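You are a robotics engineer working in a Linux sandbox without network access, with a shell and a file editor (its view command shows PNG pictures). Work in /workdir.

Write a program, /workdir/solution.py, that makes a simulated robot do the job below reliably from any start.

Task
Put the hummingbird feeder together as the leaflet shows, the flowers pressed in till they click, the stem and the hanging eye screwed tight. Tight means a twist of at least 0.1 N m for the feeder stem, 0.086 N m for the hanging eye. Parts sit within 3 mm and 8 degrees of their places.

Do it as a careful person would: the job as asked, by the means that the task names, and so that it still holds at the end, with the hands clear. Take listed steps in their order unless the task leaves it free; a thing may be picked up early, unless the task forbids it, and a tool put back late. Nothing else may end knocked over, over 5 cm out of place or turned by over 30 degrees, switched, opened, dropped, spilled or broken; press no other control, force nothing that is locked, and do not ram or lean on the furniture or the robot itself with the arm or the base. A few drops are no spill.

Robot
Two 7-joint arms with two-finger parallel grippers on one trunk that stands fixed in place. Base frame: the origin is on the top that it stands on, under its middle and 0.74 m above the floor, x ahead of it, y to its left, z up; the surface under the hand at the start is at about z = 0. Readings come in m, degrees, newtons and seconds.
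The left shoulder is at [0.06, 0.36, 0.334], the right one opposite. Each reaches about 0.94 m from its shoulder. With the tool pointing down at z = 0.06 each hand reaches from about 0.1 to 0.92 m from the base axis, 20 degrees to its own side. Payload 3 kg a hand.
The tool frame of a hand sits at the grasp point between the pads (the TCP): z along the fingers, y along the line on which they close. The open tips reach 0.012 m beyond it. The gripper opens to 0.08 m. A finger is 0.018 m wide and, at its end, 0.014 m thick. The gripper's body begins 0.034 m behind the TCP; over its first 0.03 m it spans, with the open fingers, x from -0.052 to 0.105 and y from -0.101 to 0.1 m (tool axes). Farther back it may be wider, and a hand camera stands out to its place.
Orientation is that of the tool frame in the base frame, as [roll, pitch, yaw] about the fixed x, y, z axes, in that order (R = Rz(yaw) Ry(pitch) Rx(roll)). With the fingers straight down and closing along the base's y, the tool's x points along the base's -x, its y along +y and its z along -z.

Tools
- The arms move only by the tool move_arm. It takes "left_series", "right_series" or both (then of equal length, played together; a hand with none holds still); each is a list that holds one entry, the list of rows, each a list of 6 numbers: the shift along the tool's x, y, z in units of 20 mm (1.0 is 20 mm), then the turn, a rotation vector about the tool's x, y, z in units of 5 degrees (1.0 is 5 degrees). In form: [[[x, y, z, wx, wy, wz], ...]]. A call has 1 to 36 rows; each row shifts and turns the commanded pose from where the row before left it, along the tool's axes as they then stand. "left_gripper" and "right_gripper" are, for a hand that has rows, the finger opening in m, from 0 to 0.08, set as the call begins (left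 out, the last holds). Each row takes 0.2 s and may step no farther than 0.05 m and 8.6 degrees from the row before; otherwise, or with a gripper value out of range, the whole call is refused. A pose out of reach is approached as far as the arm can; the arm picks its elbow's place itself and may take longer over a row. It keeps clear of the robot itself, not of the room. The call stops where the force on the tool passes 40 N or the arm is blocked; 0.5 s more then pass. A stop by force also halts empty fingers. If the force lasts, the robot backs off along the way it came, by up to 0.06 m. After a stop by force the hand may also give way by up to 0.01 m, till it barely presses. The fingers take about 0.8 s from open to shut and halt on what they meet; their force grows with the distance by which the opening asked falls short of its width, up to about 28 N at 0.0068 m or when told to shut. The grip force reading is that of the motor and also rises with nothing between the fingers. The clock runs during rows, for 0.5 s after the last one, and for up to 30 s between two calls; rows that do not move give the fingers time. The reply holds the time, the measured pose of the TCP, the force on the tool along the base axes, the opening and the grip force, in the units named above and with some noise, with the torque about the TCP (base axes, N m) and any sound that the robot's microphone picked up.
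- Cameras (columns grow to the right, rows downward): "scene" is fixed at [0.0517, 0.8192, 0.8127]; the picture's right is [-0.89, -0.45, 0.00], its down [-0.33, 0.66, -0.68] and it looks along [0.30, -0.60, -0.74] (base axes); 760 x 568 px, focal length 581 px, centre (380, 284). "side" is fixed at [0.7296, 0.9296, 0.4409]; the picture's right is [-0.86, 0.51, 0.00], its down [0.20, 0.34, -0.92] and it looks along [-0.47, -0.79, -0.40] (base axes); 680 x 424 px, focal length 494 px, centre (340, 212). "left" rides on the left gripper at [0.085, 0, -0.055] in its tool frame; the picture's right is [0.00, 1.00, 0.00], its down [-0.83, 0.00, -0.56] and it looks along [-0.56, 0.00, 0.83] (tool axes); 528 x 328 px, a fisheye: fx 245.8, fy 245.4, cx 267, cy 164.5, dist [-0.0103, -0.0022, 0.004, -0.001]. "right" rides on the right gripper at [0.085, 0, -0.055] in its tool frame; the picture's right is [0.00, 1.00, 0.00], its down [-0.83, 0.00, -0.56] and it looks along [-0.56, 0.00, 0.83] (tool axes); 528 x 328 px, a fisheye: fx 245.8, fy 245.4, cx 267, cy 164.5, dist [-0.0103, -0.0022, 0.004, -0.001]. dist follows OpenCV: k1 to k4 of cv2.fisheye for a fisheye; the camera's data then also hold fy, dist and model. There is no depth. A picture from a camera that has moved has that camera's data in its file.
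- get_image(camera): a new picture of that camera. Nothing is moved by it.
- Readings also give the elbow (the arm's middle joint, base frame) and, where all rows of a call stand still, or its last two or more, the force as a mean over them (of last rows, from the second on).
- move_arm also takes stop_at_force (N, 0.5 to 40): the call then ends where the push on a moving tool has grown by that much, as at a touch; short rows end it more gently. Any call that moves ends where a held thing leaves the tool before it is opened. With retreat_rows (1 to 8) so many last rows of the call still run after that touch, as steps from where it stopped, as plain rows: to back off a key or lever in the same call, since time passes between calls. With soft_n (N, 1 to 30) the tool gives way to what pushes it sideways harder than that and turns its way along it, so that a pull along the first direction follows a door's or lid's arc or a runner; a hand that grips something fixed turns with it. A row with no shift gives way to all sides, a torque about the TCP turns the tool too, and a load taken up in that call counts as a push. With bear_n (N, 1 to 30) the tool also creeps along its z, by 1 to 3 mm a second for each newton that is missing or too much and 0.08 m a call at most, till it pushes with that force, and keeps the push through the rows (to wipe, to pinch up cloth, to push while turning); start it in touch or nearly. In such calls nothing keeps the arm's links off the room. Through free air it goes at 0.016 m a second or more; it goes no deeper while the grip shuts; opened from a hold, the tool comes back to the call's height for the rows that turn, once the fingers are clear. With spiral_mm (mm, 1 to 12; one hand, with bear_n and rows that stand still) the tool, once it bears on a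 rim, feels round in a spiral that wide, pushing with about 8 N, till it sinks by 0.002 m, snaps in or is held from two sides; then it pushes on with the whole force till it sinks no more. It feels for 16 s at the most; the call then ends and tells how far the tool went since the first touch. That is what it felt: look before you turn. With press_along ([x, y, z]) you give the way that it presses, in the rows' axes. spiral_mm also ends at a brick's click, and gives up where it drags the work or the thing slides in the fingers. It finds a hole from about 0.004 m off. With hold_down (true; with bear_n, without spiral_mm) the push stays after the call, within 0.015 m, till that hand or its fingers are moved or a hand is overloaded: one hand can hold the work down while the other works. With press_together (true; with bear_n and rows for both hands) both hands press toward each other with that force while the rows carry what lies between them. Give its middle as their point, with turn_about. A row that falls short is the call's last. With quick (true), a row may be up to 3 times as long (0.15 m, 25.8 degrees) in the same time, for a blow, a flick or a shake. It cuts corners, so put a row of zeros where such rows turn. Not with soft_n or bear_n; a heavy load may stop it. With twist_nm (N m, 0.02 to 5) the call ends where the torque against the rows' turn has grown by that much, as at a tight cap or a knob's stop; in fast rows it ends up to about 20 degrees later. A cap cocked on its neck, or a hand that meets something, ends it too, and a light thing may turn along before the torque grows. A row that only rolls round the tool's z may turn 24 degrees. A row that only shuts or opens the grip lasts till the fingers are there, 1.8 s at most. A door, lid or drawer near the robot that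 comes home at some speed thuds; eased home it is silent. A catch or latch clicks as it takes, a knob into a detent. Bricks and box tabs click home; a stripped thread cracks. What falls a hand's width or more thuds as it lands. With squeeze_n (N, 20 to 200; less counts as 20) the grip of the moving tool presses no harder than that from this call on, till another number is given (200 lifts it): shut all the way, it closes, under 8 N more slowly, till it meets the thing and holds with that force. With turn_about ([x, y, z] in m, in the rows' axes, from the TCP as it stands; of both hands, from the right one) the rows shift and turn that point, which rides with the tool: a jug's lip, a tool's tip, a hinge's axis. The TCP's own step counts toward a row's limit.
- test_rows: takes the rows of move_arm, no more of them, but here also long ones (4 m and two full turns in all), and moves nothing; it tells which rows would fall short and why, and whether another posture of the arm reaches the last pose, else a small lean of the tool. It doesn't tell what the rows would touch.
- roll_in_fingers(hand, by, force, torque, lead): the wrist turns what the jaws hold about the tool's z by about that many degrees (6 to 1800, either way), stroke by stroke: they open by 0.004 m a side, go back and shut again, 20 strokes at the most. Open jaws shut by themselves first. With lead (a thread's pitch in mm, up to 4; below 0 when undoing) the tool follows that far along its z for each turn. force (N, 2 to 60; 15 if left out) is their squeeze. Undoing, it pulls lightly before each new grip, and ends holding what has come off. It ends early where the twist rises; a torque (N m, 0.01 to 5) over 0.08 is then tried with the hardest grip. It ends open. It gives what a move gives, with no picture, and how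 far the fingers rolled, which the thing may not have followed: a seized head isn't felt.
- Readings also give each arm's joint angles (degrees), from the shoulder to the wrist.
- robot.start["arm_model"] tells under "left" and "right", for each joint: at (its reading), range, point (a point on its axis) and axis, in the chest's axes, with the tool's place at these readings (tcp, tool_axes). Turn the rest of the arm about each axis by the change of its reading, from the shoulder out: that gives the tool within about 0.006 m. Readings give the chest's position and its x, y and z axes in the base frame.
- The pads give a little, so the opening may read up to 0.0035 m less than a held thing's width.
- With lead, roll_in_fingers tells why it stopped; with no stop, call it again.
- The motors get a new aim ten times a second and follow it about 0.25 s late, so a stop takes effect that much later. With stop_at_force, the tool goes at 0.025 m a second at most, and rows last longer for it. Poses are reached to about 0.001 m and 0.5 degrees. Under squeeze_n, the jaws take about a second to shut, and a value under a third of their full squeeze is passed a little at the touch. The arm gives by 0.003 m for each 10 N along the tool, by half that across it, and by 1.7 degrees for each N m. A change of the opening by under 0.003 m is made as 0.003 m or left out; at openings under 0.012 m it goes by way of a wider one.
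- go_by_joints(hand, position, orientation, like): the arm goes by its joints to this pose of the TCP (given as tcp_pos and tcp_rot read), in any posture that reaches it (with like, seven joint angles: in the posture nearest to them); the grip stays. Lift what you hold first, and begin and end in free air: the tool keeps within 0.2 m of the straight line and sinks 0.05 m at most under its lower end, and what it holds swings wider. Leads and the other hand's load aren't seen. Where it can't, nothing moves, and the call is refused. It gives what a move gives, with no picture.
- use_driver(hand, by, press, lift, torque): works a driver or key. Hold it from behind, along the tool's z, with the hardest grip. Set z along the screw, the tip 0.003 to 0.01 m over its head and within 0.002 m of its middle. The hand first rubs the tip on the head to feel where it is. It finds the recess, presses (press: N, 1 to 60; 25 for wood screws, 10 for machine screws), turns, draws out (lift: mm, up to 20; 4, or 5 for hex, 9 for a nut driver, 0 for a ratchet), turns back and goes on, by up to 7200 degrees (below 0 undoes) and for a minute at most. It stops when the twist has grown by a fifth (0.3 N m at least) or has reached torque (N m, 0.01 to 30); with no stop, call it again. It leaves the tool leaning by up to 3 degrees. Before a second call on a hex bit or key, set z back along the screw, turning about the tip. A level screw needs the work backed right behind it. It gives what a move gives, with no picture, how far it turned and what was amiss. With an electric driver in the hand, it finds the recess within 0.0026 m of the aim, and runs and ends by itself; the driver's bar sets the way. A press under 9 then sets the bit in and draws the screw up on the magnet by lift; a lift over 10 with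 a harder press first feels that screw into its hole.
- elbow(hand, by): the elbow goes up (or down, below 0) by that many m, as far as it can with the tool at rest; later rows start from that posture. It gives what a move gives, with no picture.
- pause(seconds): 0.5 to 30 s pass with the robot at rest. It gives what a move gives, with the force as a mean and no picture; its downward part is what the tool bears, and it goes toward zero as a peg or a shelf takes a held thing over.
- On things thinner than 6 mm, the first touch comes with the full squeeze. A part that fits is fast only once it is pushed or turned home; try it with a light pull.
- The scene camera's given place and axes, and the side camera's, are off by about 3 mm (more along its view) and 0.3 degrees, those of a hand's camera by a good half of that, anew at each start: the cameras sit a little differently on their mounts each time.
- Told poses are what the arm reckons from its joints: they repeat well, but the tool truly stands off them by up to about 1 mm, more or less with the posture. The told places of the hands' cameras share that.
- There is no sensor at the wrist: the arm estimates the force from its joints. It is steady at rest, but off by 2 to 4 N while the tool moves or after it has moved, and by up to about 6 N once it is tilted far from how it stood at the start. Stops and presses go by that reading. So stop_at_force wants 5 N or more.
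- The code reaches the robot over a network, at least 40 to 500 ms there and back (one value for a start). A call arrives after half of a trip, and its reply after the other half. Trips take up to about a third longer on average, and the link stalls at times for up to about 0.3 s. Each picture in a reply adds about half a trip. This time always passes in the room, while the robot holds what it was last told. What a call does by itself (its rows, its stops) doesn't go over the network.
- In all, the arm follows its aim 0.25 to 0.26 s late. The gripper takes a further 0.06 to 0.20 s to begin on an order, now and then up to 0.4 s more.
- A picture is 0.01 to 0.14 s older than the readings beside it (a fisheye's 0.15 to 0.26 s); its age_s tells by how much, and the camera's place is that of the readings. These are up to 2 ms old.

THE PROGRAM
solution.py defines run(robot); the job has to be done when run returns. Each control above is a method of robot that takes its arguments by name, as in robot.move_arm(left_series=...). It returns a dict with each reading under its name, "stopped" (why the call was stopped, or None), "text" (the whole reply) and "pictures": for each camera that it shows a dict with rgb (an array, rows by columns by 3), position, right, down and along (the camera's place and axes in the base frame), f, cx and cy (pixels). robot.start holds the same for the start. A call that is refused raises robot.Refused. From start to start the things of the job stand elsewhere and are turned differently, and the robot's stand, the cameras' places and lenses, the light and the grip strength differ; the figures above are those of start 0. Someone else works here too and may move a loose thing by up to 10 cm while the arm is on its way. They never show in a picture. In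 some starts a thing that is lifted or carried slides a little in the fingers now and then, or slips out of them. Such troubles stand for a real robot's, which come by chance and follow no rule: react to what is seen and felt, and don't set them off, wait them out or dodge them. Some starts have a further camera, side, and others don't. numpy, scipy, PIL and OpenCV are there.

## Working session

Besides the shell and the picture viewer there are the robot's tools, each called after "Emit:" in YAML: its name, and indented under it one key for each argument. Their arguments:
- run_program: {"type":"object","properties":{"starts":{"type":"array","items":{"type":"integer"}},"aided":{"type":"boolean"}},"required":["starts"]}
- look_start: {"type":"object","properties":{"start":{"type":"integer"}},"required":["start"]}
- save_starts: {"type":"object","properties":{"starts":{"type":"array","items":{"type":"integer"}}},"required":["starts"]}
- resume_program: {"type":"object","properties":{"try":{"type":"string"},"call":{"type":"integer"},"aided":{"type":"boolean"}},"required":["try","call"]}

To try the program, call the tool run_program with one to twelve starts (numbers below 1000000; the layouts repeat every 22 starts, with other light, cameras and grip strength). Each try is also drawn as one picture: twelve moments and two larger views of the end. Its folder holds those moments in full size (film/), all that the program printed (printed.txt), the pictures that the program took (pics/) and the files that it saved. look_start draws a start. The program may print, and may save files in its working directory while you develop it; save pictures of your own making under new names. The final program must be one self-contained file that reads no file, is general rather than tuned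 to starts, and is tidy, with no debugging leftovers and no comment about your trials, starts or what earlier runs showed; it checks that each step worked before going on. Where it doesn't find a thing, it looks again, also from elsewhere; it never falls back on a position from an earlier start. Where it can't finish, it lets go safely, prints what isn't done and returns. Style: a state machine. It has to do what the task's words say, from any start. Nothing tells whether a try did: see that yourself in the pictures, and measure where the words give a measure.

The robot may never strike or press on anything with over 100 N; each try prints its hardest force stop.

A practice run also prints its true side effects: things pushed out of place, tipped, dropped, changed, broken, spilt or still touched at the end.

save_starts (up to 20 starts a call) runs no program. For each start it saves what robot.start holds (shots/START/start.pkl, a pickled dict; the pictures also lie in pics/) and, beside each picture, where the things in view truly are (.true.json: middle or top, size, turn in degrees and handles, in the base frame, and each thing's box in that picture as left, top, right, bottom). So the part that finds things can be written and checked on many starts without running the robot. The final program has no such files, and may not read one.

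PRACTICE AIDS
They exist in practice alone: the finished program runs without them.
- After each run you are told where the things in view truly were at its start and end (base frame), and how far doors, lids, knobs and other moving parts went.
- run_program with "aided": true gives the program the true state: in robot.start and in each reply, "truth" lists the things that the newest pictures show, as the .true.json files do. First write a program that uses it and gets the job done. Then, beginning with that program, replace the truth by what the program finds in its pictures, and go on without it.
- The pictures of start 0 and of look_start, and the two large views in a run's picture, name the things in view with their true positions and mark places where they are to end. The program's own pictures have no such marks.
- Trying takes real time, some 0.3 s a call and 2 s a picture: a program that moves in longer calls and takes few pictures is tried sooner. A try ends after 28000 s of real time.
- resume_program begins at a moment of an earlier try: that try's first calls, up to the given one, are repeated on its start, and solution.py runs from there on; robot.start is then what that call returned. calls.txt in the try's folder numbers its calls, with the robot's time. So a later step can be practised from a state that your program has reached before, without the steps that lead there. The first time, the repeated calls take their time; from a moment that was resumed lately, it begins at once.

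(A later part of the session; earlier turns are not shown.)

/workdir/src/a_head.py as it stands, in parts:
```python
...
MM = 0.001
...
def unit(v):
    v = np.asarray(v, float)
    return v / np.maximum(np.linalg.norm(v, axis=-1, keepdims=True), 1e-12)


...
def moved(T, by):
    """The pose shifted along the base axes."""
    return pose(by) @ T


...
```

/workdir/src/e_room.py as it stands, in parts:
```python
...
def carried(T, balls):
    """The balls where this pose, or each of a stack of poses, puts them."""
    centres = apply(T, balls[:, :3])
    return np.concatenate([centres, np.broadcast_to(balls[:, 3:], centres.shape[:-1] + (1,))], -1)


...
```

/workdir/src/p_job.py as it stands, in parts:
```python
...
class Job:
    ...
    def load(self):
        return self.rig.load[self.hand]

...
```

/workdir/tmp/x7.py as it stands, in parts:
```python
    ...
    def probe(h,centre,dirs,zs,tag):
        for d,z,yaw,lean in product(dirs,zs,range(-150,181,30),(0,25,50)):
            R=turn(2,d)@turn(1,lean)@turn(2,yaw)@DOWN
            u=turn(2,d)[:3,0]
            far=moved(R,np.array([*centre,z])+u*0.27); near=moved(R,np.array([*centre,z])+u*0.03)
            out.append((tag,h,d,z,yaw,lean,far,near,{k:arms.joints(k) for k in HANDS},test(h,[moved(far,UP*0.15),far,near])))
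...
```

Emit:
run_program:
  starts: [4]
  aided: true

```text
start 4: the program ran to its end; ended at 85 s after 256 calls; force stops 0; side effects: none; picture: runs/028_start4/film.png
truly, at the start (base frame, m): feeder basin middle [0.34, 0.201, 0.032], turned -91.0 degrees; feeder cover middle [0.114, 0.521, 0.011], turned -167.0 degrees; perch middle [0.515, -0.002, 0.009], turned 67.0 degrees; perch middle [0.376, -0.284, 0.009], turned 108.0 degrees; perch middle [0.542, -0.219, 0.009], turned -48.0 degrees; perch middle [0.192, -0.082, 0.009], turned 88.0 degrees; rain guard middle [0.404, 0.436, 0.024], turned -15.0 degrees; bead middle [0.177, 0.648, 0.009], turned -60.0 degrees; ant moat middle [0.351, 0.674, 0.015], turned 59.0 degrees; feeding flower middle [0.195, -0.19, 0.012], turned -155.0 degrees; feeding flower middle [0.296, 0.054, 0.012], turned -153.0 degrees; feeding flower middle [0.413, 0.057, 0.012], turned -141.0 degrees; feeding flower middle [0.483, -0.111, 0.012], turned -125.0 degrees; feeder stem middle [0.408, -0.068, 0.081], turned -90.0 degrees; hanging eye middle [0.484, 0.57, 0.012], turned -27.0 degrees; leaflet middle [0.675, 0.182, 0.133], turned -92.0 degrees
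truly, at the end (base frame, m): feeder basin middle [0.34, 0.201, 0.032], turned -91.0 degrees; feeder cover middle [0.114, 0.521, 0.011], turned -167.0 degrees; perch middle [0.515, -0.002, 0.009], turned 67.0 degrees; perch middle [0.376, -0.284, 0.009], turned 108.0 degrees; perch middle [0.542, -0.219, 0.009], turned -48.0 degrees; perch middle [0.192, -0.082, 0.009], turned 88.0 degrees; rain guard middle [0.404, 0.436, 0.024], turned -15.0 degrees; bead middle [0.177, 0.648, 0.009], turned -60.0 degrees; ant moat middle [0.351, 0.674, 0.015], turned 59.0 degrees; feeding flower middle [0.195, -0.19, 0.012], turned -155.0 degrees; feeding flower middle [0.296, 0.054, 0.012], turned -153.0 degrees; feeding flower middle [0.413, 0.057, 0.012], turned -141.0 degrees; feeding flower middle [0.483, -0.111, 0.012], turned -125.0 degrees; feeder stem middle [0.408, -0.068, 0.081], turned -90.0 degrees; hanging eye middle [0.484, 0.57, 0.012], turned -27.0 degrees; drying block middle [0.335, -0.105, 0.013], turned -90.0 degrees
('otherfoot', 'left', 0, 0.02, -150, 0) left hand would fall short: row 3 (row 3: the arm would meet the robot's body; short by 0.124 m and 0.0 degrees; no clear posture reaches the last pose from here)
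('otherfoot', 'left', 0, 0.02, 90, 25) left hand would fall short: row 1, 2, 3 (row 1: joint 7 at its end (1 is at the shoulder); short by 0.053 m and 12.0 degrees; no clear posture reaches the last pose from here)
('otherfoot', 'left', 45, 0.02, -30, 50) left hand would fall short: row 3 (row 3: the arm would meet the robot's body; short by 0.098 m and 0.0 degrees; no clear posture reaches the last pose from here)
('otherfoot', 'left', 80, 0.02, -120, 0) left hand would fall short: row 2, 3 (row 2: the arm would meet the robot's body; short by 0.004 m and 0.0 degrees; no clear posture reaches the last pose from here)
('otherfoot', 'left', 80, 0.02, 120, 25) left hand would fall short: row 3 (row 3: the arm would meet the other arm; short by 0.135 m and 0.0 degrees; no clear posture reaches the last pose from here)
('mast', 'left', 0, 0.02, 0, 50) left hand would fall short: row 3 (row 3: the arm would meet the robot's body; short by 0.012 m and 0.0 degrees; no clear posture reaches the last pose from here)
('mast', 'left', -45, 0.02, -90, 0) left hand would fall short: row 3 (row 3: the arm would meet the robot's body; short by 0.107 m and 0.0 degrees; no clear posture reaches the last pose from here)
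('mast', 'left', -45, 0.02, 150, 25) left hand would fall short: row 1, 2, 3 (row 1: the arm would meet the other arm; short by 0.082 m and 28.0 degrees; no clear posture reaches the last pose from here)
```

```bash
cd /workdir; export OMP_NUM_THREADS=1 OPENBLAS_NUM_THREADS=1; cat > tmp/pr.py <<'E'
exec(open('tmp/lib.py').read())
import re
D=pickle.load(open('runs/028_start4/probe.pkl','rb'))
P=[]
from collections import defaultdict
tab=defaultdict(dict)
for tag,h,d,z,yaw,lean,far,near,J,text in D:
    m=re.search(r'fall short: row ([\d, ]+) \(row (\d): (.*?); short by (\S+) m and (\S+) deg',text)
    if not m: tab[tag,d,lean][yaw]='  ok'; continue
    if m.group(2)!='3': tab[tag,d,lean][yaw]='   -'; continue
    s=float(m.group(4)); why='b' if 'body' in m.group(3) else 'o' if 'other' in m.group(3) else 'j' if 'joint' in m.group(3) else 's'
    tab[tag,d,lean][yaw]='%3d%s'%(30+s*1000,why)
    if why in 'bos': P.append((tag,h,why,moved(near,unit(far[:3,3]-near[:3,3])*s),J,d,yaw,lean))
print(' '*26,*('%4d'%y for y in range(-150,181,30)))
for k,v in tab.items(): print('%-26s'%str(k),*v.values())
pickle.dump(P,open('tmp/probe_pts.pkl','wb'))
print({re.search(r'row \d: (.*?);',t[-1]).group(1) for t in D if 'short' in t[-1]})
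E
python tmp/pr.py
```

```text
                           -150 -120  -90  -60  -30    0   30   60   90  120  150  180
('otherfoot', 0, 0)        154b 192b 207b 187b 195b 212b 189b    -    -    -    -    -
('otherfoot', 0, 25)          -    -    -    -    -    -    -    -    -    -    -    -
('otherfoot', 0, 50)          -    -    -    -    -    -    -    -    -    -    -    -
('otherfoot', 45, 0)       159o 193b 210b 193b 195b 214b 210b    -    -    - 157o 159o
('otherfoot', 45, 25)      134b 165b 178b 165b 158b 175b 158b    -    -    - 134b 133b
('otherfoot', 45, 50)      128b 147b 150b 146b 128b 129b 128b 147b    -    - 128b 105b
('otherfoot', 80, 0)       157b    - 209b    -    -    -    -    -    - 195b 159b 156b
('otherfoot', 80, 25)      136o    - 177o 165o    -    -    -    -    - 165o    -    -
('otherfoot', 80, 50)      125b    -    - 231b    -    - 125b 144b    - 235j    -    -
('mast', 0, 0)              85b 111b 137b 111b  92b 144b  93b 150b 162b    -    -    -
('mast', 0, 25)             72b 104b 110b 104b  72b  86b  72b 104b 109b    -    -    -
('mast', 0, 50)             74b  92b  95b  92b  74b  42b  74b  92b  95b    -    -    -
('mast', -45, 0)              - 111b 137b 111b  91b 144b  91b 150b    -    -    -    -
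('mast', -45, 25)             - 103b 109b 103b  72b  85b  72b 104b    -    -    -    -
('mast', -45, 50)             -  91b  94b  91b  73b  42b  74b  91b    -    -    -    -
('ownfoot', 0, 0)          267b 187b 207b 192b 189b 212b 195b 189b 203b 193b 158b    -
('ownfoot', 0, 25)         143j 159b 185j 185j 152b 185j 158b 161b 185j 165b 141b    -
('ownfoot', 0, 50)         123b 143b 147b 144b 127b 128b 123b 143b 147b 144b 128b    -
('ownfoot', -60, 0)           - 193b 210b 192b 197b 215b 195b 195b 206b 193b 158b    -
('ownfoot', -60, 25)          - 183j 183j 182j 159b 181b 158b 180b 180b 165b 139j    -
('ownfoot', -60, 50)          - 147b 150b 146b 127b 129b 129b 147b 150b 146b 128b    -
{'joint 4 at its end (1 is at the shoulder)', "the arm would meet the robot's body", 'joint 1, 2 at its end (1 is at the shoulder)', 'the arm is stretched', 'joint 7 at its end (1 is at the shoulder)', 'joint 2, 7 at its end (1 is at the shoulder)', 'the arm would meet the other arm'}
```

```bash
cd /workdir; export OMP_NUM_THREADS=1 OPENBLAS_NUM_THREADS=1; cat > tmp/pr2.py <<'E'
exec(open('tmp/lib.py').read())
from scipy.optimize import least_squares
P=[p for p in pickle.load(open('tmp/probe_pts.pkl','rb')) if p[2]=='b' and p[0]!='mast']
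P=[p for p in P if np.linalg.norm(p[3][:2,3]-(0.06,-0.36 if p[0]=='otherfoot' else 0.36))<0.225]
def gap(x,p):
    L,zp,rp,xc,zc,rc,zl,rl,zf,rf,z0,ox,yf=x
    B=np.array([(0,L,zp,rp),(0,-L,zp,rp),(0,L/2,zp,rp),(0,-L/2,zp,rp),(xc,0,zc,rc),(0,0,zl,rl),(0,yf,zf,rf),(0,-yf,zf,rf)])*MM
    b=carried(p[3],B); c=np.array([0.06+ox*MM,-0.36 if p[0]=='otherfoot' else 0.36])
    d=np.hypot(np.linalg.norm(b[:,:2]-c,axis=1),np.maximum(z0*MM-b[:,2],0))-b[:,3]
    return d/MM-100
x0=np.array([80,-54,28,93,-66,21,-100,58,-5,15,30,0,45.])
r=least_squares(lambda x:np.r_[[gap(x,p).min() for p in P],0.03*(x-x0)],x0,loss='soft_l1')
print(r.x.round(1)); res=np.array([gap(r.x,p).min() for p in P]); print(len(P),res.std(),np.percentile(res,[0,5,50,95,100]))
for p,e in zip(P,res):
    if abs(e)>4: print(p[0],p[5:],round(e,1),np.argmin(gap(r.x,p)))
E
python tmp/pr2.py
```

```text
[ 74.4 -51.5  34.1  85.8 -70.8  28.7 -63.5  58.1  -1.9  21.6  31.7  -1.2  48.8]
93 3.104047319285724 [-5.24 -4.89 -0.01  2.93 14.83]
otherfoot (0, -60, 0) -4.9 1
otherfoot (0, 30, 0) -5.1 4
otherfoot (45, 30, 0) 14.7 4
ownfoot (0, -120, 0) -4.9 1
ownfoot (0, -120, 25) -5.1 1
ownfoot (0, -30, 0) -5.1 4
ownfoot (0, -30, 25) -5.2 4
ownfoot (0, 90, 0) -4.3 0
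ownfoot (0, 150, 25) 6.5 6
ownfoot (-60, 0, 25) 5.1 4
ownfoot (-60, 60, 25) 14.8 0
```

```bash
cd /workdir; grep -n "passed its limit" runs/027_start6/moves.txt | cut -c1-110 | head -12;  grep -o "passed its limit at [0-9]* N" runs/027_start6/texts.txt | tr '\n' ';'; echo; grep "SETBACK\|REFUSED" runs/027_start6/log.txt | cut -c1-190 | head -24; echo;  grep "SETBACK\|REFUSED\|TRUE" runs/027_start4/log.txt | cut -c1-190 | head -12; grep "^\[4[4-7]" runs/027_start4/log.txt | cut -c1-200 | tail -12
```

```text
376:378 move_arm right {} [341.5 152.6  58.7] F [ 0.5 -0.3  2.3] M [-0.03 -0.15 -0.11] gap 12.7 27.8 stopped i
555:491 move_arm right {} [347.1 149.7  58.6] F [0.9 0.  5.8] M [-0.21  0.08 -0.03] gap 12.7 28.4 stopped in r
696:608 move_arm left {} [343.4 148.9  64.3] F [ 0.2 -1.1  3.4] M [0.31 0.2  0.03] gap 13.0 28.0 stopped in ro
704:613 move_arm left {} [343.9 148.3  64.5] F [-1.  -0.3  2.3] M [ 0.31 -0.09  0.14] gap 13.0 28.0 stopped in
712:618 move_arm left {} [345.2 147.3  64.4] F [ 0.9 -0.2  1.4] M [0.36 0.11 0.04] gap 13.0 28.0 stopped in ro
720:623 move_arm left {} [346.  146.3  64.4] F [ 1.8 -0.5  1.6] M [0.22 0.07 0.04] gap 13.0 28.3 stopped in ro
728:628 move_arm left {} [346.3 145.8  64.4] F [-0.2 -0.4  2.2] M [ 0.49 -0.16  0.01] gap 13.0 27.8 stopped in
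736:633 move_arm left {} [347.7 145.1  64.4] F [ 0.4 -1.1  2.1] M [ 0.34 -0.06 -0.08] gap 13.0 28.3 stopped in
762:648 move_arm left {} [339.5 149.5  64.5] F [ 1.6 -1.3  2.1] M [ 0.19  0.04 -0.08] gap 13.0 27.8 stopped in
770:653 move_arm left {} [340.6 148.6  64.5] F [ 0.1 -2.1  1.5] M [ 0.23 -0.07 -0.08] gap 13.0 28.1 stopped in
passed its limit at 44 N;passed its limit at 40 N;passed its limit at 66 N;passed its limit at 71 N;passed its limit at 99 N;passed its limit at 51 N;passed its limit at 82 N;passed its limit at 123 N;passed its limit at 71 N;passed its limit at 100 N;
[150 225s] INSPECT SETBACK the left arm has no way for its next move 
[173 264s] INSPECT SETBACK the left arm has no way for its next move 
[314 488s] REFUSED go_by_joints was refused: it found no way there; nothing moved left [ 53.3  60.2   4.8  64.9 -37.6  42.5 -89.4] [ 71. -12. -47. 135.  83.  54.  55.]
[314 488s] REFUSED go_by_joints was refused: it found no way there; nothing moved left [ 53.3  60.2   4.8  64.9 -37.6  42.5 -89.4] [ 67. -23. -38. 124.  64.  52.  83.]
[315 494s] REFUSED go_by_joints was refused: it found no way there; nothing moved left [  52.5   44.9   10.1   53.5  -31.2   67.4 -102.6] [ 71. -12. -47. 135.  83.  54.  55.]
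[315 494s] REFUSED go_by_joints was refused: it found no way there; nothing moved left [  52.5   44.9   10.1   53.5  -31.2   67.4 -102.6] [ 67. -23. -38. 124.  64.  52.  83.]
[315 494s] HAND_OVER SETBACK the left arm has no way for its next move 
[422 680s] INSERT SETBACK the feeding flower does not go into its place 
[515 844s] INSERT SETBACK the feeding flower does not go into its place 
[662 1092s] INSERT SETBACK the feeding flower does not go into its place 
[678 1115s] SURVEY SETBACK the feeder cannot be made out 
[689 1128s] SURVEY SETBACK the feeder cannot be made out 
[700 1142s] SURVEY SETBACK the feeder cannot be made out 
[711 1154s] SURVEY SETBACK the feeder cannot be made out 
[725 1172s] SURVEY SETBACK the feeder cannot be made out 
[736 1185s] SURVEY SETBACK the feeder cannot be made out 
[747 1199s] SURVEY SETBACK the feeder cannot be made out 
[758 1211s] SURVEY SETBACK Non-positive determinant (left-handed or null coordinate frame) in rotation matrix 0: [[0. 0. 0.]
[772 1228s] SURVEY SETBACK Non-positive determinant (left-handed or null coordinate frame) in rotation matrix 0: [[0. 0. 0.]
[783 1241s] SURVEY SETBACK Non-positive determinant (left-handed or null coordinate frame) in rotation matrix 0: [[0. 0. 0.]
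[794 1253s] SURVEY SETBACK Non-positive determinant (left-handed or null coordinate frame) in rotation matrix 0: [[0. 0. 0.]
[805 1266s] SURVEY SETBACK Non-positive determinant (left-handed or null coordinate frame) in rotation matrix 0: [[0. 0. 0.]
[819 1284s] SURVEY SETBACK Non-positive determinant (left-handed or null coordinate frame) in rotation matrix 0: [[0. 0. 0.]
[830 1296s] SURVEY SETBACK Non-positive determinant (left-handed or null coordinate frame) in rotation matrix 0: [[0. 0. 0.]

[377 618s] REFUSED go_by_joints was refused: it found no way there; nothing moved left [ 79.7 -15.2 -42.1 144.4 -40.9  46.    1.7] [ 89. -56. -89. 166. -79.  59.  35.]
[377 618s] REFUSED go_by_joints was refused: it found no way there; nothing moved left [ 79.7 -15.2 -42.1 144.4 -40.9  46.    1.7] [ 89. -56. -89. 166. -79.  59.  35.]
[378 620s] REFUSED go_by_joints was refused: it found no way there; nothing moved left [ 78.  -23.9 -36.  137.9 -38.1  60.7  -2.6] [ 89. -56. -89. 166. -79.  59.  35.]
[380 624s] REFUSED go_by_joints was refused: it found no way there; nothing moved left [ 81.7 -39.5 -58.  140.7 -54.6  70.2  11.1] [ 89. -56. -89. 166. -79.  59.  35.]
[380 624s] ALIGN SETBACK the left arm has no way for its next move 
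[382 630s] SURVEY SETBACK the arms find no place to look from 
[454 739s] TRUE engage basin -90.0 off [0.79 3.92] dyaw 1.1 stem-basin 175.0 z 0.1390
[458 746s] TRUE stroke 262/262 grip 29 basin -91.0 off [-2.21  0.92] dyaw 0.1 stem-basin -85.0 z 0.1350
[473 773s] SCREW SETBACK the feeder cannot be made out 
[502 822s] SURVEY SETBACK the feeder cannot be made out 
[528 862s] SURVEY SETBACK the feeder cannot be made out 
[555 905s] SURVEY SETBACK the feeder cannot be made out 
[461 749s]   fit | COVER d[1.69 1.58 0.06] r[-0.04  0.14  0.02] sup[0.12] n[29]
[461 749s]   fit | COVER d[1.06 0.48 3.43] r[ 0.1   0.39 -0.53] sup[0.14] n[33]
[462 750s] START_THREAD -> RELEASE  cpu 0
[465 754s] RELEASE -> SCREW  cpu 0
[470 765s]   fit | COVER_AND_PERCHES d[ 3.22 -3.17  0.09] r[0.03 0.01 0.69] sup[0.34] n[283]
[470 765s]   fit | COVER_AND_PERCHES d[ 3.52 -3.09 -0.02] r[ 0.02 -0.01  5.83] sup[0.31] n[261]
[470 765s]   fit | COVER_AND_PERCHES d[ 4.   -3.22  0.05] r[-0.   -0.   10.96] sup[0.27] n[229]
[473 773s]   fit | COVER_AND_PERCHES d[10.69  0.75 -0.24] r[ 0.   -0.01  3.89] sup[0.15] n[112]
[473 773s]   fit | COVER_AND_PERCHES d[14.04 -5.42  0.22] r[ 0.   -0.03 17.71] sup[0.11] n[92]
[473 773s]   fit | COVER_AND_PERCHES d[  6.29 -11.09  -0.16] r[-0.   -0.03 -5.28] sup[0.09] n[64]
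[473 773s] SCREW SETBACK the feeder cannot be made out 
[477 781s] RECOVER -> SURVEY  cpu 0
```

```bash
cd /workdir; cat src/h_find.py
```

```text
# --------------------------------------------------------------------------------------------
# Finding things in the pictures
# --------------------------------------------------------------------------------------------

CELL = 0.004
FLAT = (20, 20, 0.3, 0.1, 0.1, 15)


class Chart:
    """What several views show on a level over the table, as a map with x down and y across."""

    def __init__(self, views, blockers=(), low=(-0.08, -1.0), high=(0.84, 1.0)):
        self.views = views
        self.xy = np.stack(np.meshgrid(*(np.arange(a, b, CELL) for a, b in zip(low, high)),
                                       indexing="ij"), axis=-1)
        self.open = [view.open_to_table(blockers) for view in views]
        self.valid = np.ones(self.xy.shape[:2], bool)

    def points(self, z):
        return np.dstack([self.xy, np.broadcast_to(z, self.valid.shape)])

    def map(self, cue, z, thinnest=1):
        """The cue on that level; lines thinner than so many pixels are left out."""
        points, total, weights = self.points(z), 0.0, 0.03
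        for view, open_sight in zip(self.views, self.open):
            image = cv2.morphologyEx(view.cue(cue), cv2.MORPH_OPEN, np.ones((thinnest, thinnest)))
            uv, rays = view.project(points), unit(points - view.eye)
            weight = sample(open_sight, uv) * view.inside(uv) * rays[..., 2] ** 6
            total, weights = total + weight * sample(image, uv), weights + weight
        return (total / weights * self.valid).astype(np.float32)

    def covered(self, shape, T, z, margin):
        return shape.distance(apply(inv(T), self.points(z))) < margin

    def area(self, image, middle, radius):
        """How many mm² of the map are filled within the radius."""
        return image[np.linalg.norm(self.xy - middle[:2], axis=2) < radius].sum() * (CELL / MM) ** 2

    def spots(self, image, z, radius, least=110):
        """The middles of the patches in the map that have at least so many mm²."""
        image, points = ramp(image, 0.2, 0.7), self.points(z)
        found = []
        while True:
            smooth = cv2.GaussianBlur(image, (0, 0), 0.4 * radius / CELL)
            middle = points[np.unravel_index(np.argmax(smooth), smooth.shape)]
            for _ in range(3):
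                if self.area(image, middle, radius) < least:
                    return found
                near = np.linalg.norm(self.xy - middle[:2], axis=2) < radius
                middle = np.average(points[near], axis=0, weights=image[near])
            image[np.linalg.norm(self.xy - middle[:2], axis=2) < radius + CELL] = 0
            found.append(middle)

    def best_match(self, image, *zones):
        """Where the map agrees best with zones of (weight, test of the offsets x and y in mm)."""
        x, y = np.mgrid[-70:71, -70:71] * CELL / MM
        kernel = sum(weight * test(x, y) / test(x, y).sum() for weight, test in zones)
        score = cv2.filter2D(image, -1, kernel, borderType=cv2.BORDER_CONSTANT)
        best = np.unravel_index(np.argmax(score), score.shape)
        return self.xy[best], score[best]


def ring(inner, outer):
    return lambda x, y: (np.hypot(x, y) >= inner) & (np.hypot(x, y) < outer)


def strip(near, far, inner, outer):
    return lambda x, y: (x >= near) & (x < far) & (np.abs(y) >= inner) & (np.abs(y) < outer)


def nearest_views(views, point, count=3):
    seeing = [view for view in views if view.seen(point[None])[0]]
    return sorted(seeing, key=lambda view: np.linalg.norm(view.eye - point))[:count]


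def best_fit(shape, guesses, views, blockers=(), sigma=FLAT):
    views = nearest_views(views, apply(guesses[0], shape.middle)) or views
    fits = [refine([Fit(shape, T, sigma)], views, blockers, slack=1) for T in guesses]
    return max(fits, key=lambda fit: fit.support)


def table_ends(chart):
    """The y at which the robot's own table ends on either side."""
    rows = (chart.xy[:, 0, 0] > 0.1) & (chart.xy[:, 0, 0] < 0.68)
    wood = chart.map("wood", 0)[rows].mean(axis=0) + chart.map("red", 0)[rows].mean(axis=0)
    ys = chart.xy[0, :, 1]
    gaps = ys[(wood < 0.3) & (np.abs(ys) > 0.42) & (
        chart.map("green", 0)[rows].mean(axis=0) < 0.1)]
    return max(gaps[gaps < 0], default=-1.0), min(gaps[gaps > 0], default=1.0)


def find_leaflet(chart):
    far = chart.xy[..., 0] > 0.4
    xy, score = chart.best_match(
        chart.map("pale", 0.005) * far, (1, strip(5, 60, 0, 210)), (-0.7, strip(-35, -5, 0, 210)),
        (-0.3, strip(0, 40, 225, 275)))
    if score > 0.4:
        return best_fit(LEAFLET, [pose((*xy, 0)) @ turn(2, a) for a in (-4, 0, 4)], chart.views)
    return None


def find_block(chart):
    green = chart.map("green", BLOCK_TOP * MM) > 0.5
    labels, _ = ndimage.label(ndimage.binary_opening(green, iterations=2))
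    sizes = np.bincount(labels.ravel())[1:]
    if sizes.max(initial=0) * CELL ** 2 < 0.02:
        return None
    xy, (a, b), yaw = cv2.minAreaRect(chart.xy[labels == np.argmax(sizes) + 1].astype(np.float32))
    return best_fit(BLOCK, [pose((*xy, 0)) @ turn(2, yaw + 90 * (a > b))], chart.views)


def find_basin(chart):
    """The open basin; the four sockets tell how it is turned."""
    pale = chart.map("pale", SOCKET_TOP * MM)
    red = cv2.dilate(chart.map("red", GUARD_TOP * MM), np.ones((7, 7)))
    xy, score = chart.best_match(pale - 2 * red, (0.3, ring(0, 25)), (0.7, ring(25, 70)),
                                 (-1, ring(80, 105)))
    if score < 0.3:
        return None
    image = pale + chart.map("red", SOCKET_TOP * MM)
    x, y = np.moveaxis((chart.xy - xy) / MM, 2, 0)
    sockets = np.sum((image * np.exp(4j * np.arctan2(y, x)))[ring(83, 99)(x, y)])
    yaw = np.degrees(np.angle(sockets)) / 4
    return best_fit(BASIN, [pose((*xy, 0)) @ turn(2, yaw + a) for a in (-4, 4)], chart.views).T


def perch_marks(yaw):
    def test(x, y):
        off = np.radians(wrap(heading((x, y)) - yaw, 90))
        out, across = np.hypot(x, y) * np.cos(off), np.hypot(x, y) * np.abs(np.sin(off))
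        return (out > 84) & (out < 124) & (across < np.where(out > 116, 22, 5))
    return test


def find_covered_basin(chart):
    """Roughly where the basin stands, by the four perches that stick out all round."""
    red = chart.map("red", 0.036)
    xy, score, yaw = max(((*chart.best_match(red, (1, perch_marks(yaw)), (-1, ring(84, 135))), yaw)
                          for yaw in range(0, 90, 4)), key=lambda match: match[1])
    return pose((*xy, 0)) @ turn(2, yaw) if score > 0.15 else None


def find_cover(chart):
    xy, score = chart.best_match(chart.map("red", COVER_PLATE * MM), (1, ring(0, 74)),
                                 (-0.5, ring(80, 100)))
    return best_fit(COVER, [pose((*xy, 0))], chart.views) if score > 0.5 else None


def find_guard(chart, blockers):
    red, pale = chart.map("red", 0.043), chart.map("pale", 0.012)
    xy, score = chart.best_match(red + 0.5 * cv2.blur(pale, (25, 25)) * (red > 0.3),
                                 (1, ring(0, 14)), (-1, ring(20, 40)))
    return best_fit(GUARD, [pose((*xy, 0))], chart.views, blockers) if score > 0.5 else None


def find_standing_stem(chart, floor, blockers):
    """The stem shows at the same spot on all the levels of its height, and its shaft is brass
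    from wherever it is seen."""
    image = np.mean([cv2.dilate(chart.map("brass", z), np.ones((2, 2)))
                     for z in np.arange(0.04, 0.125, 0.012)], axis=0)
    image, fits = cv2.blur(image, (2, 2)), []
    for _ in range(3):
        xy = chart.xy[np.unravel_index(np.argmax(image), image.shape)]
        image[np.linalg.norm(chart.xy - xy, axis=2) < 0.02] = 0
        fit = best_fit(STEM, [pose((*xy, floor(xy)))], chart.views, blockers, (20, 20, 1, 2, 2, 1))
        shaft = apply(fit.T, np.outer(np.arange(40, 90, 3) * MM, UP))
        fit.score = np.mean(np.concatenate([[0.0], *(
            sample(view.cue("brass"), view.project(shaft)[None])[0][view.seen(shaft, blockers)]
            for view in chart.views)]))
        fits.append(fit)
    fit = max(fits, key=lambda fit: fit.score)
    return fit if fit.score > 0.5 else None


class Patch:
    """The pixels round a point, on a square grid across the line of sight: what speaks for the
    part being there (up to 1) and what against (down to -1)."""

    def __init__(self, view, centre, wanted, cell, half, blockers):
        self.view, self.blockers, self.cell = view, blockers, cell
        self.axes = frame(centre, centre - view.eye, view.camera[:3, 1])[:3, :3]
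        self.distance = np.linalg.norm(centre - view.eye)
        grid = np.mgrid[-half:half, -half:half].reshape(2, -1).T + 0.5
        self.points = centre + grid * cell @ self.axes[:, :2].T
        uv = view.project(self.points)
        self.colour = sample(view.cue(wanted.cue), uv[None])[0]
        alike = [(shape, T) for shape, T in blockers if shape.colour == wanted.colour]
        telling = view.seen(view.eye + 2 * (self.points - view.eye) * 0.6, alike)
        against = np.where(view.seen(self.points, blockers), 1.0, 0.15)
        self.evidence = np.where(telling, self.colour - (1 - self.colour) * against, -0.1)

    def rate(self, shape, T):
        """The evidence within the visible outline in mm², and that outline's area."""
        eye = apply(inv(T), self.view.eye)
        rays = apply(inv(T), self.points) - eye
        depth = np.min([solid.entry(eye, rays) for solid in shape.solids], axis=0)
        met = np.flatnonzero(np.isfinite(depth))
        hits = apply(T, eye + rays[met] * depth[met, None] * 0.995)
        met = met[self.view.seen(hits, self.blockers)]
        return np.array([self.evidence[met].sum(), len(met)]) * (self.cell / MM) ** 2


def hole_contrast(shape, T, views, blockers=(), most=1):
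    """From -1 where the holes that should show are missing to 1 where they are plainly dark."""
    contrasts = []
    for view in views:
        for cue, points, outward in shape.contours(apply(inv(T), view.eye))[1:]:
            points, outward = apply(T, points), outward @ T[:3, :3].T
            seen = view.seen(points, blockers)
            if seen.sum() > 4:
                inner, outer = (sample(view.cue(cue), view.project(
                    points[seen] + side * 1.5 * MM * outward[seen])[None]) for side in (-1, 1))
                contrasts.append(np.clip(np.mean(inner - outer) / 0.2 - 1, -1, most))
    return np.mean(contrasts) if contrasts else 0.0


def rough_poses(part, centre, views, blockers, ground, count):
    """The poses whose outlines match the colour near this point best, as different as can be."""
    half, play = 16, 7
    number = np.arange(len(part.turns))
    total, rows, aims = np.zeros(len(number)), [], []
    for view in views:
        patch = Patch(view, centre, part.shape, part.cell, half + play, blockers)
        p = part.dots @ (np.swapaxes(part.turns, 1, 2) @ patch.axes.astype(np.float32))
        cells = p[..., :2] / (part.cell * (1 + p[..., 2:] / patch.distance)) * 0.95 + half
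        cells = np.clip(cells.astype(int), 0, 2 * half - 1)
        outline = np.zeros((len(number), 4 * half * half), np.float32)
        outline[number[:, None], cells[..., 0] * 2 * half + cells[..., 1]] = 1
        windows = np.lib.stride_tricks.sliding_window_view(
            patch.evidence.reshape(2 * (half + play), -1).astype(np.float32), (2 * half,) * 2)
        scores = outline @ windows.reshape(-1, 4 * half * half).T
        total += scores.max(axis=1)
        rows += list(patch.axes.T[:2])
        aims += list((np.array(np.divmod(scores.argmax(axis=1), 2 * play + 1)) - play) * part.cell)
    lowest = (part.turns[:, 2] @ (part.shape.corners - part.shape.middle).T).min(axis=1)
    rows, aims = np.array(rows + [0.25 * UP]), np.array(aims + [0.25 * (ground - lowest - centre[2])])
    offsets = np.linalg.lstsq(rows, aims, rcond=None)[0]
    total -= 2 * np.minimum(np.sum((rows @ offsets - aims) ** 2, axis=0) / part.cell ** 2, 9)
    found = []
    for _ in range(count):
        best = np.argmax(total)
        if np.isinf(total[best]):
            break
        R = part.turns[best].astype(float)
        found.append(pose(centre + offsets[:, best] - R @ part.shape.middle,
                          Rotation.from_matrix(R).as_matrix()))
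        alike = angle(part.turns[:, :, 2], R[:, 2]) < 25
        if part.period > 90:
            alike &= np.abs(wrap(angle(part.turns[:, :, 0], R[:, 0]), part.period)) < 25
        total[alike] = -np.inf
    return found


def appraise(fit, part, views, blockers):
    """Gives the fit its score, by which it compares with others, and its share of true colour."""
    centre = apply(fit.T, part.shape.middle)
    rates = np.array([Patch(view, centre, part.shape, part.cell / 2, 32, blockers).rate(
        part.shape, fit.T) for view in views])
    fit.purities = rates[:, 0] / np.maximum(rates[:, 1], 1)
    fit.score = (rates[:, 0].mean() * (0.5 + 0.5 * fit.support)
                 + 30 * hole_contrast(part.shape, fit.T, views, blockers))
    return fit


def find_pose(part, centre, views, blockers, ground, former=()):
    """The best pose of this part near the point, however it lies."""
    guesses = rough_poses(part, centre, views, blockers, ground, 5)
    if len(part.twists):
        T = refine([Fit(part.shape, guesses[0])], views, blockers).T
        about = pose(part.shape.middle)
        guesses = sorted((T @ about @ twist @ inv(about) for twist in part.twists),
                         key=lambda T: -hole_contrast(part.shape, T, views, blockers, 9))[:2]
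    fits = [refine([Fit(part.shape, T, (8, 8, 8, 20, 20, 20))], views, blockers, (5, 5, 3, 3, 2, 2))
            for T in [*guesses, *former]]
    return max((appraise(fit, part, views, blockers) for fit in fits), key=lambda fit: fit.score)
```

```bash
cd /workdir; for r in 1 4 6; do echo == $r; grep -A0 "FLOWER\|INSERT" runs/027_start$r/log.txt | awk '/INSERT/{print; n=1; next} n==1{print; n=0; next} {last=$0}' | cut -c1-170 | sed -n '9,24p' | grep -v PERCH | head -12; done; grep "FLOWER" runs/027_start6/log.txt | sed -n '1,26p' | cut -c1-190
```

```text
== 1
--
[197 264s] ALIGN -> INSERT  cpu 1
[198 266s] INSERT -> RELEASE  cpu 0
--
[230 307s] ALIGN -> INSERT  cpu 1
[231 310s] INSERT -> RELEASE  cpu 0
--
[268 359s] ALIGN -> INSERT  cpu 1
[284 386s] INSERT -> RELEASE  cpu 0
--
[324 440s] ALIGN -> INSERT  cpu 1
[356 494s] INSERT -> RELEASE  cpu 0
== 4
--
[196 328s] ALIGN -> INSERT  cpu 1
[197 331s] INSERT -> RELEASE  cpu 0
--
[235 391s] ALIGN -> INSERT  cpu 1
[236 394s] INSERT -> RELEASE  cpu 0
--
[270 444s] ALIGN -> INSERT  cpu 2
[271 446s] INSERT -> RELEASE  cpu 0
--
[306 499s] ALIGN -> INSERT  cpu 1
[307 501s] INSERT -> RELEASE  cpu 0
== 6
--
[222 342s] ALIGN -> INSERT  cpu 1
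[223 344s] INSERT -> RELEASE  cpu 0
--
[260 394s] ALIGN -> INSERT  cpu 1
[261 396s] INSERT -> RELEASE  cpu 0
--
[359 565s] ALIGN -> INSERT  cpu 1
[422 680s] INSERT SETBACK the feeding flower does not go into its place 
--
[453 731s] ALIGN -> INSERT  cpu 2
[515 844s] INSERT SETBACK the feeding flower does not go into its place 
[283 434s]   fit | FLOWER d[ 0.31  0.51 -0.51] r[ 0.91 -0.43  0.7 ] sup[0.67 0.83 0.77] n[ 64 100  95]
[289 441s]   fit | FLOWER d[0.48 1.14 0.03] r[-1.11 -2.65 -0.24] sup[0.88] n[89]
[308 481s]   fit | FLOWER d[ 0.3   0.43 -0.07] r[0.31 0.2  0.05] sup[0.76 0.88 0.73] n[87 98 90]
[314 488s]   fit | FLOWER d[1.01 0.24 0.6 ] r[ 1.18 -5.52  1.69] sup[0.72] n[61]
[333 531s]   fit | FLOWER d[-0.18 -0.36 -0.41] r[ 2.66  1.62 -0.8 ] sup[0.69 0.79] n[84 68]
[337 535s]   fit | FLOWER d[-0.3  -0.5   0.39] r[ 0.92  1.04 -0.39] sup[0.68 0.78] n[82 78]
[345 544s]   fit | FLOWER d[ 0.03  0.08 -0.76] r[ 1.99 -2.8   1.71] sup[0.58 0.78] n[36 80]
[354 560s]   fit | FLOWER d[-0.54 -0.38  0.47] r[ 2.83  0.36 -0.42] sup[0.7  0.33] n[44 21]
[354 560s]   fit | FLOWER d[ 0.2   0.19 -0.18] r[ 0.19  0.16 -0.06] sup[0.69 0.31] n[45 20] | COVER d[-0.03  0.04  0.49] r[0.03 0.04 0.19] sup[0.83 0.87] n[214 189]
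[358 563s]   fit | FLOWER d[-0.83 -0.18 -0.12] r[0.   5.11 2.95] sup[0.74 0.18] n[49 11]
[358 563s]   fit | FLOWER d[-0.68 -0.18  0.29] r[0.55 2.64 2.46] sup[0.74 0.14] n[50  9] | COVER d[-0.36  0.21  0.07] r[0.08 0.14 0.11] sup[0.82 0.91] n[187 182]
[448 726s]   fit | FLOWER d[0.07 0.54 1.26] r[ 1.67 -2.9  -0.6 ] sup[0.55 0.45] n[34 32]
[448 726s]   fit | FLOWER d[-0.23  1.04  4.63] r[ 1.49 -2.93 -0.7 ] sup[0.56 0.42] n[35 30]
[448 726s]   fit | FLOWER d[-0.42  2.06  7.42] r[ 1.39 -3.16 -0.13] sup[0.55 0.42] n[34 32]
[448 726s]   fit | FLOWER d[ 0.32 -0.   -2.09] r[ 1.76 -3.2  -0.46] sup[0.55 0.47] n[33 31]
[448 726s]   fit | FLOWER d[1.41 3.46 2.18] r[ 1.59 -2.89 -0.29] sup[0.53 0.45] n[33 30]
[448 726s]   fit | FLOWER d[-1.26 -2.39  0.33] r[ 1.65 -3.13 -0.98] sup[0.54 0.42] n[33 30]
[448 726s]   fit | FLOWER d[ 0.29  1.06 -1.56] r[-8.75  5.01 -2.15] sup[0.41 0.18] n[30 16]
[448 726s]   fit | FLOWER d[-0.82 -1.47  0.85] r[-5.5   2.48 -2.57] sup[0.48 0.45] n[25 29]
[448 726s]   fit | FLOWER d[0.4  2.18 1.67] r[-7.04  2.1  -2.23] sup[0.4  0.12] n[27 11]
[448 726s]   fit | FLOWER d[-1.27 -1.34  3.87] r[-10.05   2.84  -3.76] sup[0.53 0.38] n[32 27]
[448 726s]   fit | FLOWER d[ 0.77  0.52 -0.38] r[ 0.33 -2.42 -2.12] sup[0.58 0.41] n[35 29] | COVER d[1.08 0.66 0.26] r[-0.05  0.11 -0.52] sup[0.8  0.84] n[213 179]
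[452 729s]   fit | FLOWER d[-0.68 -0.7   0.43] r[-0.46  3.31  1.44] sup[0.76 0.36] n[47 19]
[452 729s]   fit | FLOWER d[-0.03  0.21 -0.17] r[-0.21  1.71  0.75] sup[0.77 0.3 ] n[49 17] | COVER d[0.23 0.04 0.  ] r[-0.24  0.08 -0.02] sup[0.79 0.9 ] n[176 172]
[543 893s]   fit | FLOWER d[ 0.12 -0.27  0.15] r[ 1.61 -4.   -1.1 ] sup[0.72 0.74] n[44 58]
[543 893s]   fit | FLOWER d[ 0.4   0.62 -0.46] r[-0.15 -1.23 -1.2 ] sup[0.71 0.75] n[42 59] | COVER d[1.23 0.2  0.31] r[-0.19  0.01 -1.15] sup[0.89 0.85] n[169 183]
```

```bash
cd /workdir; sed -n 95,211p src/c_shapes.py
```

```text
class Shape:
    """A rigid thing of one colour cue; holes are dark patches on its faces."""

    def __init__(self, cue, solids, holes=(), spacing=3.0, hidden=()):
        self.cue, self.solids = cue, list(solids)
        self.colour = "brass" if cue == "yellow" else cue
        self.holes = np.concatenate(holes) if holes else np.zeros((0, 4, 3))
        self.bodies = self.solids + list(hidden)
        self.corners = np.concatenate([s.corners for s in self.bodies])
        self.middle = np.average([s.middle for s in self.solids], axis=0,
                                 weights=[s.volume ** (2 / 3) for s in self.solids])
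        self.radius = np.linalg.norm(self.corners - self.middle, axis=1).max()
        self.edges = np.concatenate([s.edges for s in self.solids])
        self.cloud = np.concatenate([s.surface(spacing * MM) for s in self.bodies])

    def entry(self, origin, rays):
        return np.min([s.entry(origin, rays) for s in self.bodies], axis=0)

    def distance(self, points):
        return np.min([s.distance(points) for s in self.bodies], axis=0)

    def contours(self, eye):
        """What shows from this point: (cue, points, outward directions) of outline and holes."""
        p, t, n0, n1 = np.moveaxis(self.edges, 1, 0)
        rim = np.sum((eye - p) * n0, axis=1) * np.sum((eye - p) * n1, axis=1) < 0
        p, out = p[rim], unit(np.cross(t[rim], p[rim] - eye))
        out *= np.sign(np.sum(out * (n0 + n1)[rim], axis=1))[:, None]
        rays = p + 1.0 * MM * out - eye
        free = np.all([np.isinf(s.entry(eye, rays)) for s in self.solids], axis=0)
        free &= self.entry(eye, rays) > 1
        found = [(self.cue, p[free], out[free])]
        if len(self.holes):
            p, t, side, normal = np.moveaxis(self.holes, 1, 0)
            out = unit(np.cross(t, p - eye))
            out *= np.sign(np.sum(out * side, axis=1))[:, None]
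            free = (angle(eye - p, normal) < 68) & (self.entry(eye, p + MM * normal - eye) > 1)
            found.append(("dark", p[free], out[free]))
        return found


QUARTERS = [turn(2, a) for a in (0, 90, 180, 270)]

PERCH_PEG, PERCH_TOP, PERCH_BAR_X, PERCH_BAR_Z = 18.2, 35.8, 30.0, 23.0
PERCH = Shape("red", [
    Solid(np.concatenate([square(6, 0), square(8.3, 1.8), square(8.3, PERCH_PEG)])),
    box((-6.1, 6.1), (-6.1, 6.1), (PERCH_PEG, PERCH_TOP)),
    box((6, PERCH_BAR_X), (-2.9, 2.9), (PERCH_BAR_Z - 2.9, PERCH_BAR_Z + 2.9)),
    lathe([(2.9, -22), (2.9, 22)], 12, shift(PERCH_BAR_X, 0, PERCH_BAR_Z) @ turn(0, 90))])

FLOWER_PEG, FLOWER_DISC, FLOWER_TOP = 10.5, 13.0, 24.0
PETAL = np.array([(x, s * y, z) for x, y in ((0, 3), (10.2, 6.4), (14.4, 2.6), (15.3, 0.9))
                  for s in (-1, 1) for z in (FLOWER_PEG, FLOWER_DISC)])
FLOWER = Shape("yellow", [
    lathe([(3, 0), (4, 1.5), (4, FLOWER_PEG)], 16),
    lathe([(6.7, FLOWER_DISC), (6.7, FLOWER_TOP - 1), (5.7, FLOWER_TOP)], 16),
    *(Solid(apply(turn(2, a), PETAL)) for a in range(0, 360, 60))],
    [loop_edges(circle(1.8, FLOWER_TOP, 10))])

EYE_NUT, EYE_RING_Z, EYE_RING_RADIUS = 14.5, 25.4, 11.0
RING_PIECE = np.concatenate([apply(turn(1, a), circle(2.1, 0, 8, (EYE_RING_RADIUS, 0)))
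                             for a in (-11.25, 11.25)])
EYE = Shape("brass", [
    lathe([(12, 0), (12, EYE_NUT - 0.7), (11.3, EYE_NUT)]),
    *(Solid(apply(shift(z=EYE_RING_Z) @ turn(1, a), RING_PIECE))
      for a in np.arange(-225, 46, 22.5))], [loop_edges(circle(2.7, 0, 14)[::-1], -UP)])

STEM_NUT, STEM_COLLAR, STEM_ROD, STEM_TOP = 16.4, 72.2, 141.8, 150.0
STEM = Shape("brass", [
    lathe([(13, 0), (13, STEM_NUT - 1), (12, STEM_NUT)]),
    lathe([(5.8, STEM_NUT), (5.8, STEM_COLLAR - 3.3)], 16),
    lathe([(10.7, STEM_COLLAR - 3.3), (10.7, STEM_COLLAR)]),
    lathe([(2.9, STEM_COLLAR), (2.9, STEM_ROD)], 12),
    lathe([(2.5, STEM_ROD), (2.5, STEM_TOP)], 12)])

BEAD_TOP = 18.0
BEAD = Shape("teal", [lathe([(8.4, 0), (11.3, 3.5), (12.4, 7), (12.4, 11), (11.3, 14.5),
                             (8.4, BEAD_TOP)])],
             [loop_edges(circle(4.6, BEAD_TOP, 20)), loop_edges(circle(4.6, 0, 20)[::-1], -UP)])

MOAT_RIM, MOAT_TOP = 28.0, 30.0
MOAT = Shape("green", [lathe([(25.2, 0), (26.1, MOAT_RIM)], 36),
                       lathe([(7.8, MOAT_RIM), (7.8, MOAT_TOP)], 16)],
             [loop_edges(circle(23.4, MOAT_RIM, 60)), loop_edges(circle(3.4, MOAT_TOP, 16)),
              loop_edges(circle(7.8, MOAT_TOP, 32)[::-1])], 5)

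GUARD_DOME, GUARD_TOP = 28.3, 48.0
GUARD = Shape("red", [lathe([(14.9, GUARD_DOME), (14.9, GUARD_TOP)], 32)],
              [loop_edges(circle(3.5, GUARD_TOP, 16))], 7,
              [lathe([(70, 0), (45, 19), (14, GUARD_DOME - 0.5)], 32)])

COVER_PLATE, COVER_TOP, PORT_RADIUS = 6.1, 22.0, 53.0
COVER = Shape("red", [
    lathe([(76.3, 0), (76.3, COVER_PLATE)], 64), lathe([(17, COVER_PLATE), (17, COVER_TOP)], 32)],
    [loop_edges(square(16.9, COVER_TOP)),
     *(loop_edges(apply(Q, circle(4.45, COVER_PLATE, 16, (PORT_RADIUS, 0)))) for Q in QUARTERS)], 7)

SOCKET_RADIUS, SOCKET_TOP, BASIN_RIM, POST_TOP, STUD_TOP = 90.1, 28.0, 33.8, 56.0, 64.0
STUD = Shape("brass", [lathe([(2.5, POST_TOP), (2.5, STUD_TOP)], 12)])
BASIN = Shape("pale", [
    lathe([(63, 0), (75.1, BASIN_RIM)], 64),
    *(box((SOCKET_RADIUS - 9, SOCKET_RADIUS + 9), (-9, 9), (0, SOCKET_TOP), Q) for Q in QUARTERS),
    *(box((60, SOCKET_RADIUS - 9), (-3.2, 3.2), (2, SOCKET_TOP - 2), Q) for Q in QUARTERS)],
    [loop_edges(apply(Q, square(8.8, SOCKET_TOP, (SOCKET_RADIUS, 0)))) for Q in QUARTERS], 6,
    [box((-8, 8), (-8, 8), (BASIN_RIM, POST_TOP)), *STUD.solids])

PERCH_SEATS = [Q @ shift(SOCKET_RADIUS, 0, SOCKET_TOP - PERCH_PEG) for Q in QUARTERS]
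COVER_AND_PERCHES = Shape("red", [
    Solid(apply(T, solid.corners / MM))
    for T, solids in [(shift(z=BASIN_RIM), COVER.solids), *product(PERCH_SEATS, [PERCH.solids[1:]])]
    for solid in solids], spacing=20)

BLOCK_TOP = 26.0
BLOCK = Shape("green", [box((-100, 100), (-140, 140), (0, BLOCK_TOP))], spacing=12)

LEAFLET_DEPTH = 193.0
LEAFLET = Shape("pale", [Solid([(x, y, z) for y in (-210, 210) for x, z in (
    (0, 0), (0, 4), (150, 265), (155, 265), (LEAFLET_DEPTH, 0))])], spacing=30)
```

```bash
cd /workdir; export OMP_NUM_THREADS=1 OPENBLAS_NUM_THREADS=1; grep -v "  fit" runs/027_start6/log.txt | awk -F'[[ ]' '($2>=138 && $2<=178) || ($2>=280 && $2<=316)' | cut -c1-150; grep -v "  fit" runs/027_start4/log.txt | awk -F'[[ ]' '($2>=360 && $2<=400)' | cut -c1-150 | grep -v REFUSED; grep -v "  fit" runs/027_start12/log.txt | awk -F'[[ ]' '($2>=160 && $2<=176)' | cut -c1-150; awk '$1>=142 && $1<=151' runs/027_start6/moves.txt | cut -c1-70; cat tmp/fake.py
```

```text
[140 210s] RELEASE -> CHECK  cpu 0
[143 211s] CHECK -> CHOOSE  cpu 0
[143 211s] CHOOSE -> INSPECT  cpu 0
[150 225s] INSPECT SETBACK the left arm has no way for its next move 
[150 225s] RECOVER -> SURVEY  cpu 0
[172 252s]   survey [(' cover', 473, 650), (' guard', 384, 402), ('r stem', 407, -118), ('perch', 368, -293), ('flower', 178, -191), ('flower', 168, -
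[172 252s] SURVEY -> CHOOSE  cpu 8
[172 252s] CHOOSE -> INSPECT  cpu 0
[173 264s] INSPECT SETBACK the left arm has no way for its next move 
[173 264s] RECOVER -> SURVEY  cpu 0
[289 441s] FETCH -> PUT_DOWN right cpu 2
[296 452s] PUT_DOWN -> INSPECT  cpu 0
[302 460s] INSPECT -> FETCH ('feeding flower', array([ 0.56, -0.3 ,  0.01]), 'tilt 123') cpu 1
[314 488s] FETCH -> HAND_OVER left cpu 9
[314 488s] REFUSED go_by_joints was refused: it found no way there; nothing moved left [ 53.3  60.2   4.8  64.9 -37.6  42.5 -89.4] [ 71. -12. -47. 135
[314 488s] REFUSED go_by_joints was refused: it found no way there; nothing moved left [ 53.3  60.2   4.8  64.9 -37.6  42.5 -89.4] [ 67. -23. -38. 124
[315 494s] REFUSED go_by_joints was refused: it found no way there; nothing moved left [  52.5   44.9   10.1   53.5  -31.2   67.4 -102.6] [ 71. -12. -
[315 494s] REFUSED go_by_joints was refused: it found no way there; nothing moved left [  52.5   44.9   10.1   53.5  -31.2   67.4 -102.6] [ 67. -23. -
[315 494s] HAND_OVER SETBACK the left arm has no way for its next move 
[316 495s] RECOVER -> SURVEY  cpu 0
[367 600s] INSPECT -> FETCH ('feeding flower', array([ 0.2 , -0.19,  0.01]), 'tilt 0') cpu 2
[376 615s] FETCH -> ALIGN left cpu 1
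[380 624s] ALIGN SETBACK the left arm has no way for its next move 
[381 625s] RECOVER -> SURVEY  cpu 0
[382 630s] SURVEY SETBACK the arms find no place to look from 
[383 631s] RECOVER -> SURVEY  cpu 0
[390 640s] SURVEY -> CHOOSE  cpu 1
[390 640s] CHOOSE -> ALIGN  cpu 0
[161 282s] ALIGN -> INSERT  cpu 1
[162 284s] INSERT -> RELEASE  cpu 0
[165 288s] RELEASE -> CHECK  cpu 0
[168 290s] CHECK -> CHOOSE  cpu 0
[168 290s] CHOOSE -> INSPECT  cpu 0
[172 301s] REFUSED go_by_joints was refused: it found no way there; nothing moved right [  -1.3  -19.2  -44.6  151.5  -22.2   54.2 -141.4] [   2.  -51
[172 301s] REFUSED go_by_joints was refused: it found no way there; nothing moved right [  -1.3  -19.2  -44.6  151.5  -22.2   54.2 -141.4] [   2.  -51
[173 303s] REFUSED go_by_joints was refused: it found no way there; nothing moved right [  -3.3  -29.4  -38.4  144.7  -22.6   70.9 -139.9] [   2.  -51
[174 305s] REFUSED go_by_joints was refused: it found no way there; nothing moved right [  -2.1  -32.8  -31.1  121.5  -18.3   97.7 -141.5] [   2.  -51
[174 305s] INSPECT SETBACK the right arm has no way for its next move 
144 go_by_joints left {} [341.1  60.9 191.3] F [ 1.1 -0.1 -0.9] M [ 0.
145 go_by_joints left {} [389.2 209.1 129.6] F [0.6 0.5 0.5] M [0.12 0
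146 go_by_joints left {} [418.  367.2 159.7] F [ 0.9  0.2 -0.1] M [ 0.
147 go_by_joints left {} [347.  581.1 370.4] F [-0.1  0.1  0. ] M [0.3
148 go_by_joints right {} [ 529.5 -248.5  282.5] F [ 0.7  0.1 -0.3] M 
149 go_by_joints right {} [ 346.7 -579.9  461.1] F [ 2.9 -1.3  0.1] M 
150 go_by_joints right {} [ 347.8 -579.7  370.8] F [ 2.6 -1.8  0.8] M 
151 go_by_joints left {} [407.3 630.9 370.2] F [ 1.   0.1 -0.2] M [ 0.
class Fake:
    """kinematics-only stand-in for the robot"""
    class Refused(Exception): pass
    def __init__(s,readings):
        s.q={h:np.array(readings[h+'_joint angles'],float) for h in HANDS}; s.gap={h:readings[h+'_finger_gap'] for h in HANDS}; s.t=0; s.pic=start(0)['pictures']; s.width={h:0 for h in HANDS}
    def reply(s,**k):
        r=dict(t=s.t,stopped=None,text='',pictures={},**k)
        for h in HANDS:
            T=tool_pose(h,s.q[h]); r.update({h+'_tcp_pos':T[:3,3].tolist(),h+'_tcp_rot':roll_pitch_yaw(T),h+'_ft_force':[0,0,0],h+'_wrist_torque':[0,0,0],h+'_finger_gap':s.gap[h],h+'_gripper_force':0,h+'_joint angles':s.q[h].tolist()})
        return r
    def pause(s,seconds): s.t+=seconds; return s.reply()
    def get_image(s,camera): return dict(pictures=s.pic)
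    def go_by_joints(s,hand,position,orientation,like): s.t+=0.8+np.abs(s.q[hand]-like).max()/40; s.q[hand]=np.array(like); return s.reply()
    def move_arm(s,**k):
        for h in HANDS:
            if h+'_series' in k:
                T=tool_pose(h,s.q[h]); P=[]; rows=k[h+'_series'][0]; assert len(rows)<=36
                for r in rows:
                    r=np.array(r); T=T@nudge(np.r_[r[:3]*0.02,np.radians(r[3:]*5)]); P.append(T)
                tr=follow(h,s.q[h],P); s.t+=0.5+0.2*len(rows)
                if tr is None: print('FAKE: cannot follow',h,s.q[h].round())
                else: s.q[h]=tr[-1]
                if h+'_gripper' in k: s.gap[h]=max(k[h+'_gripper'],s.width[h])
        return s.reply()
def faked(job):
    job.arms.robot=Fake(job.arms.readings); Arms.call=_call; return job
```

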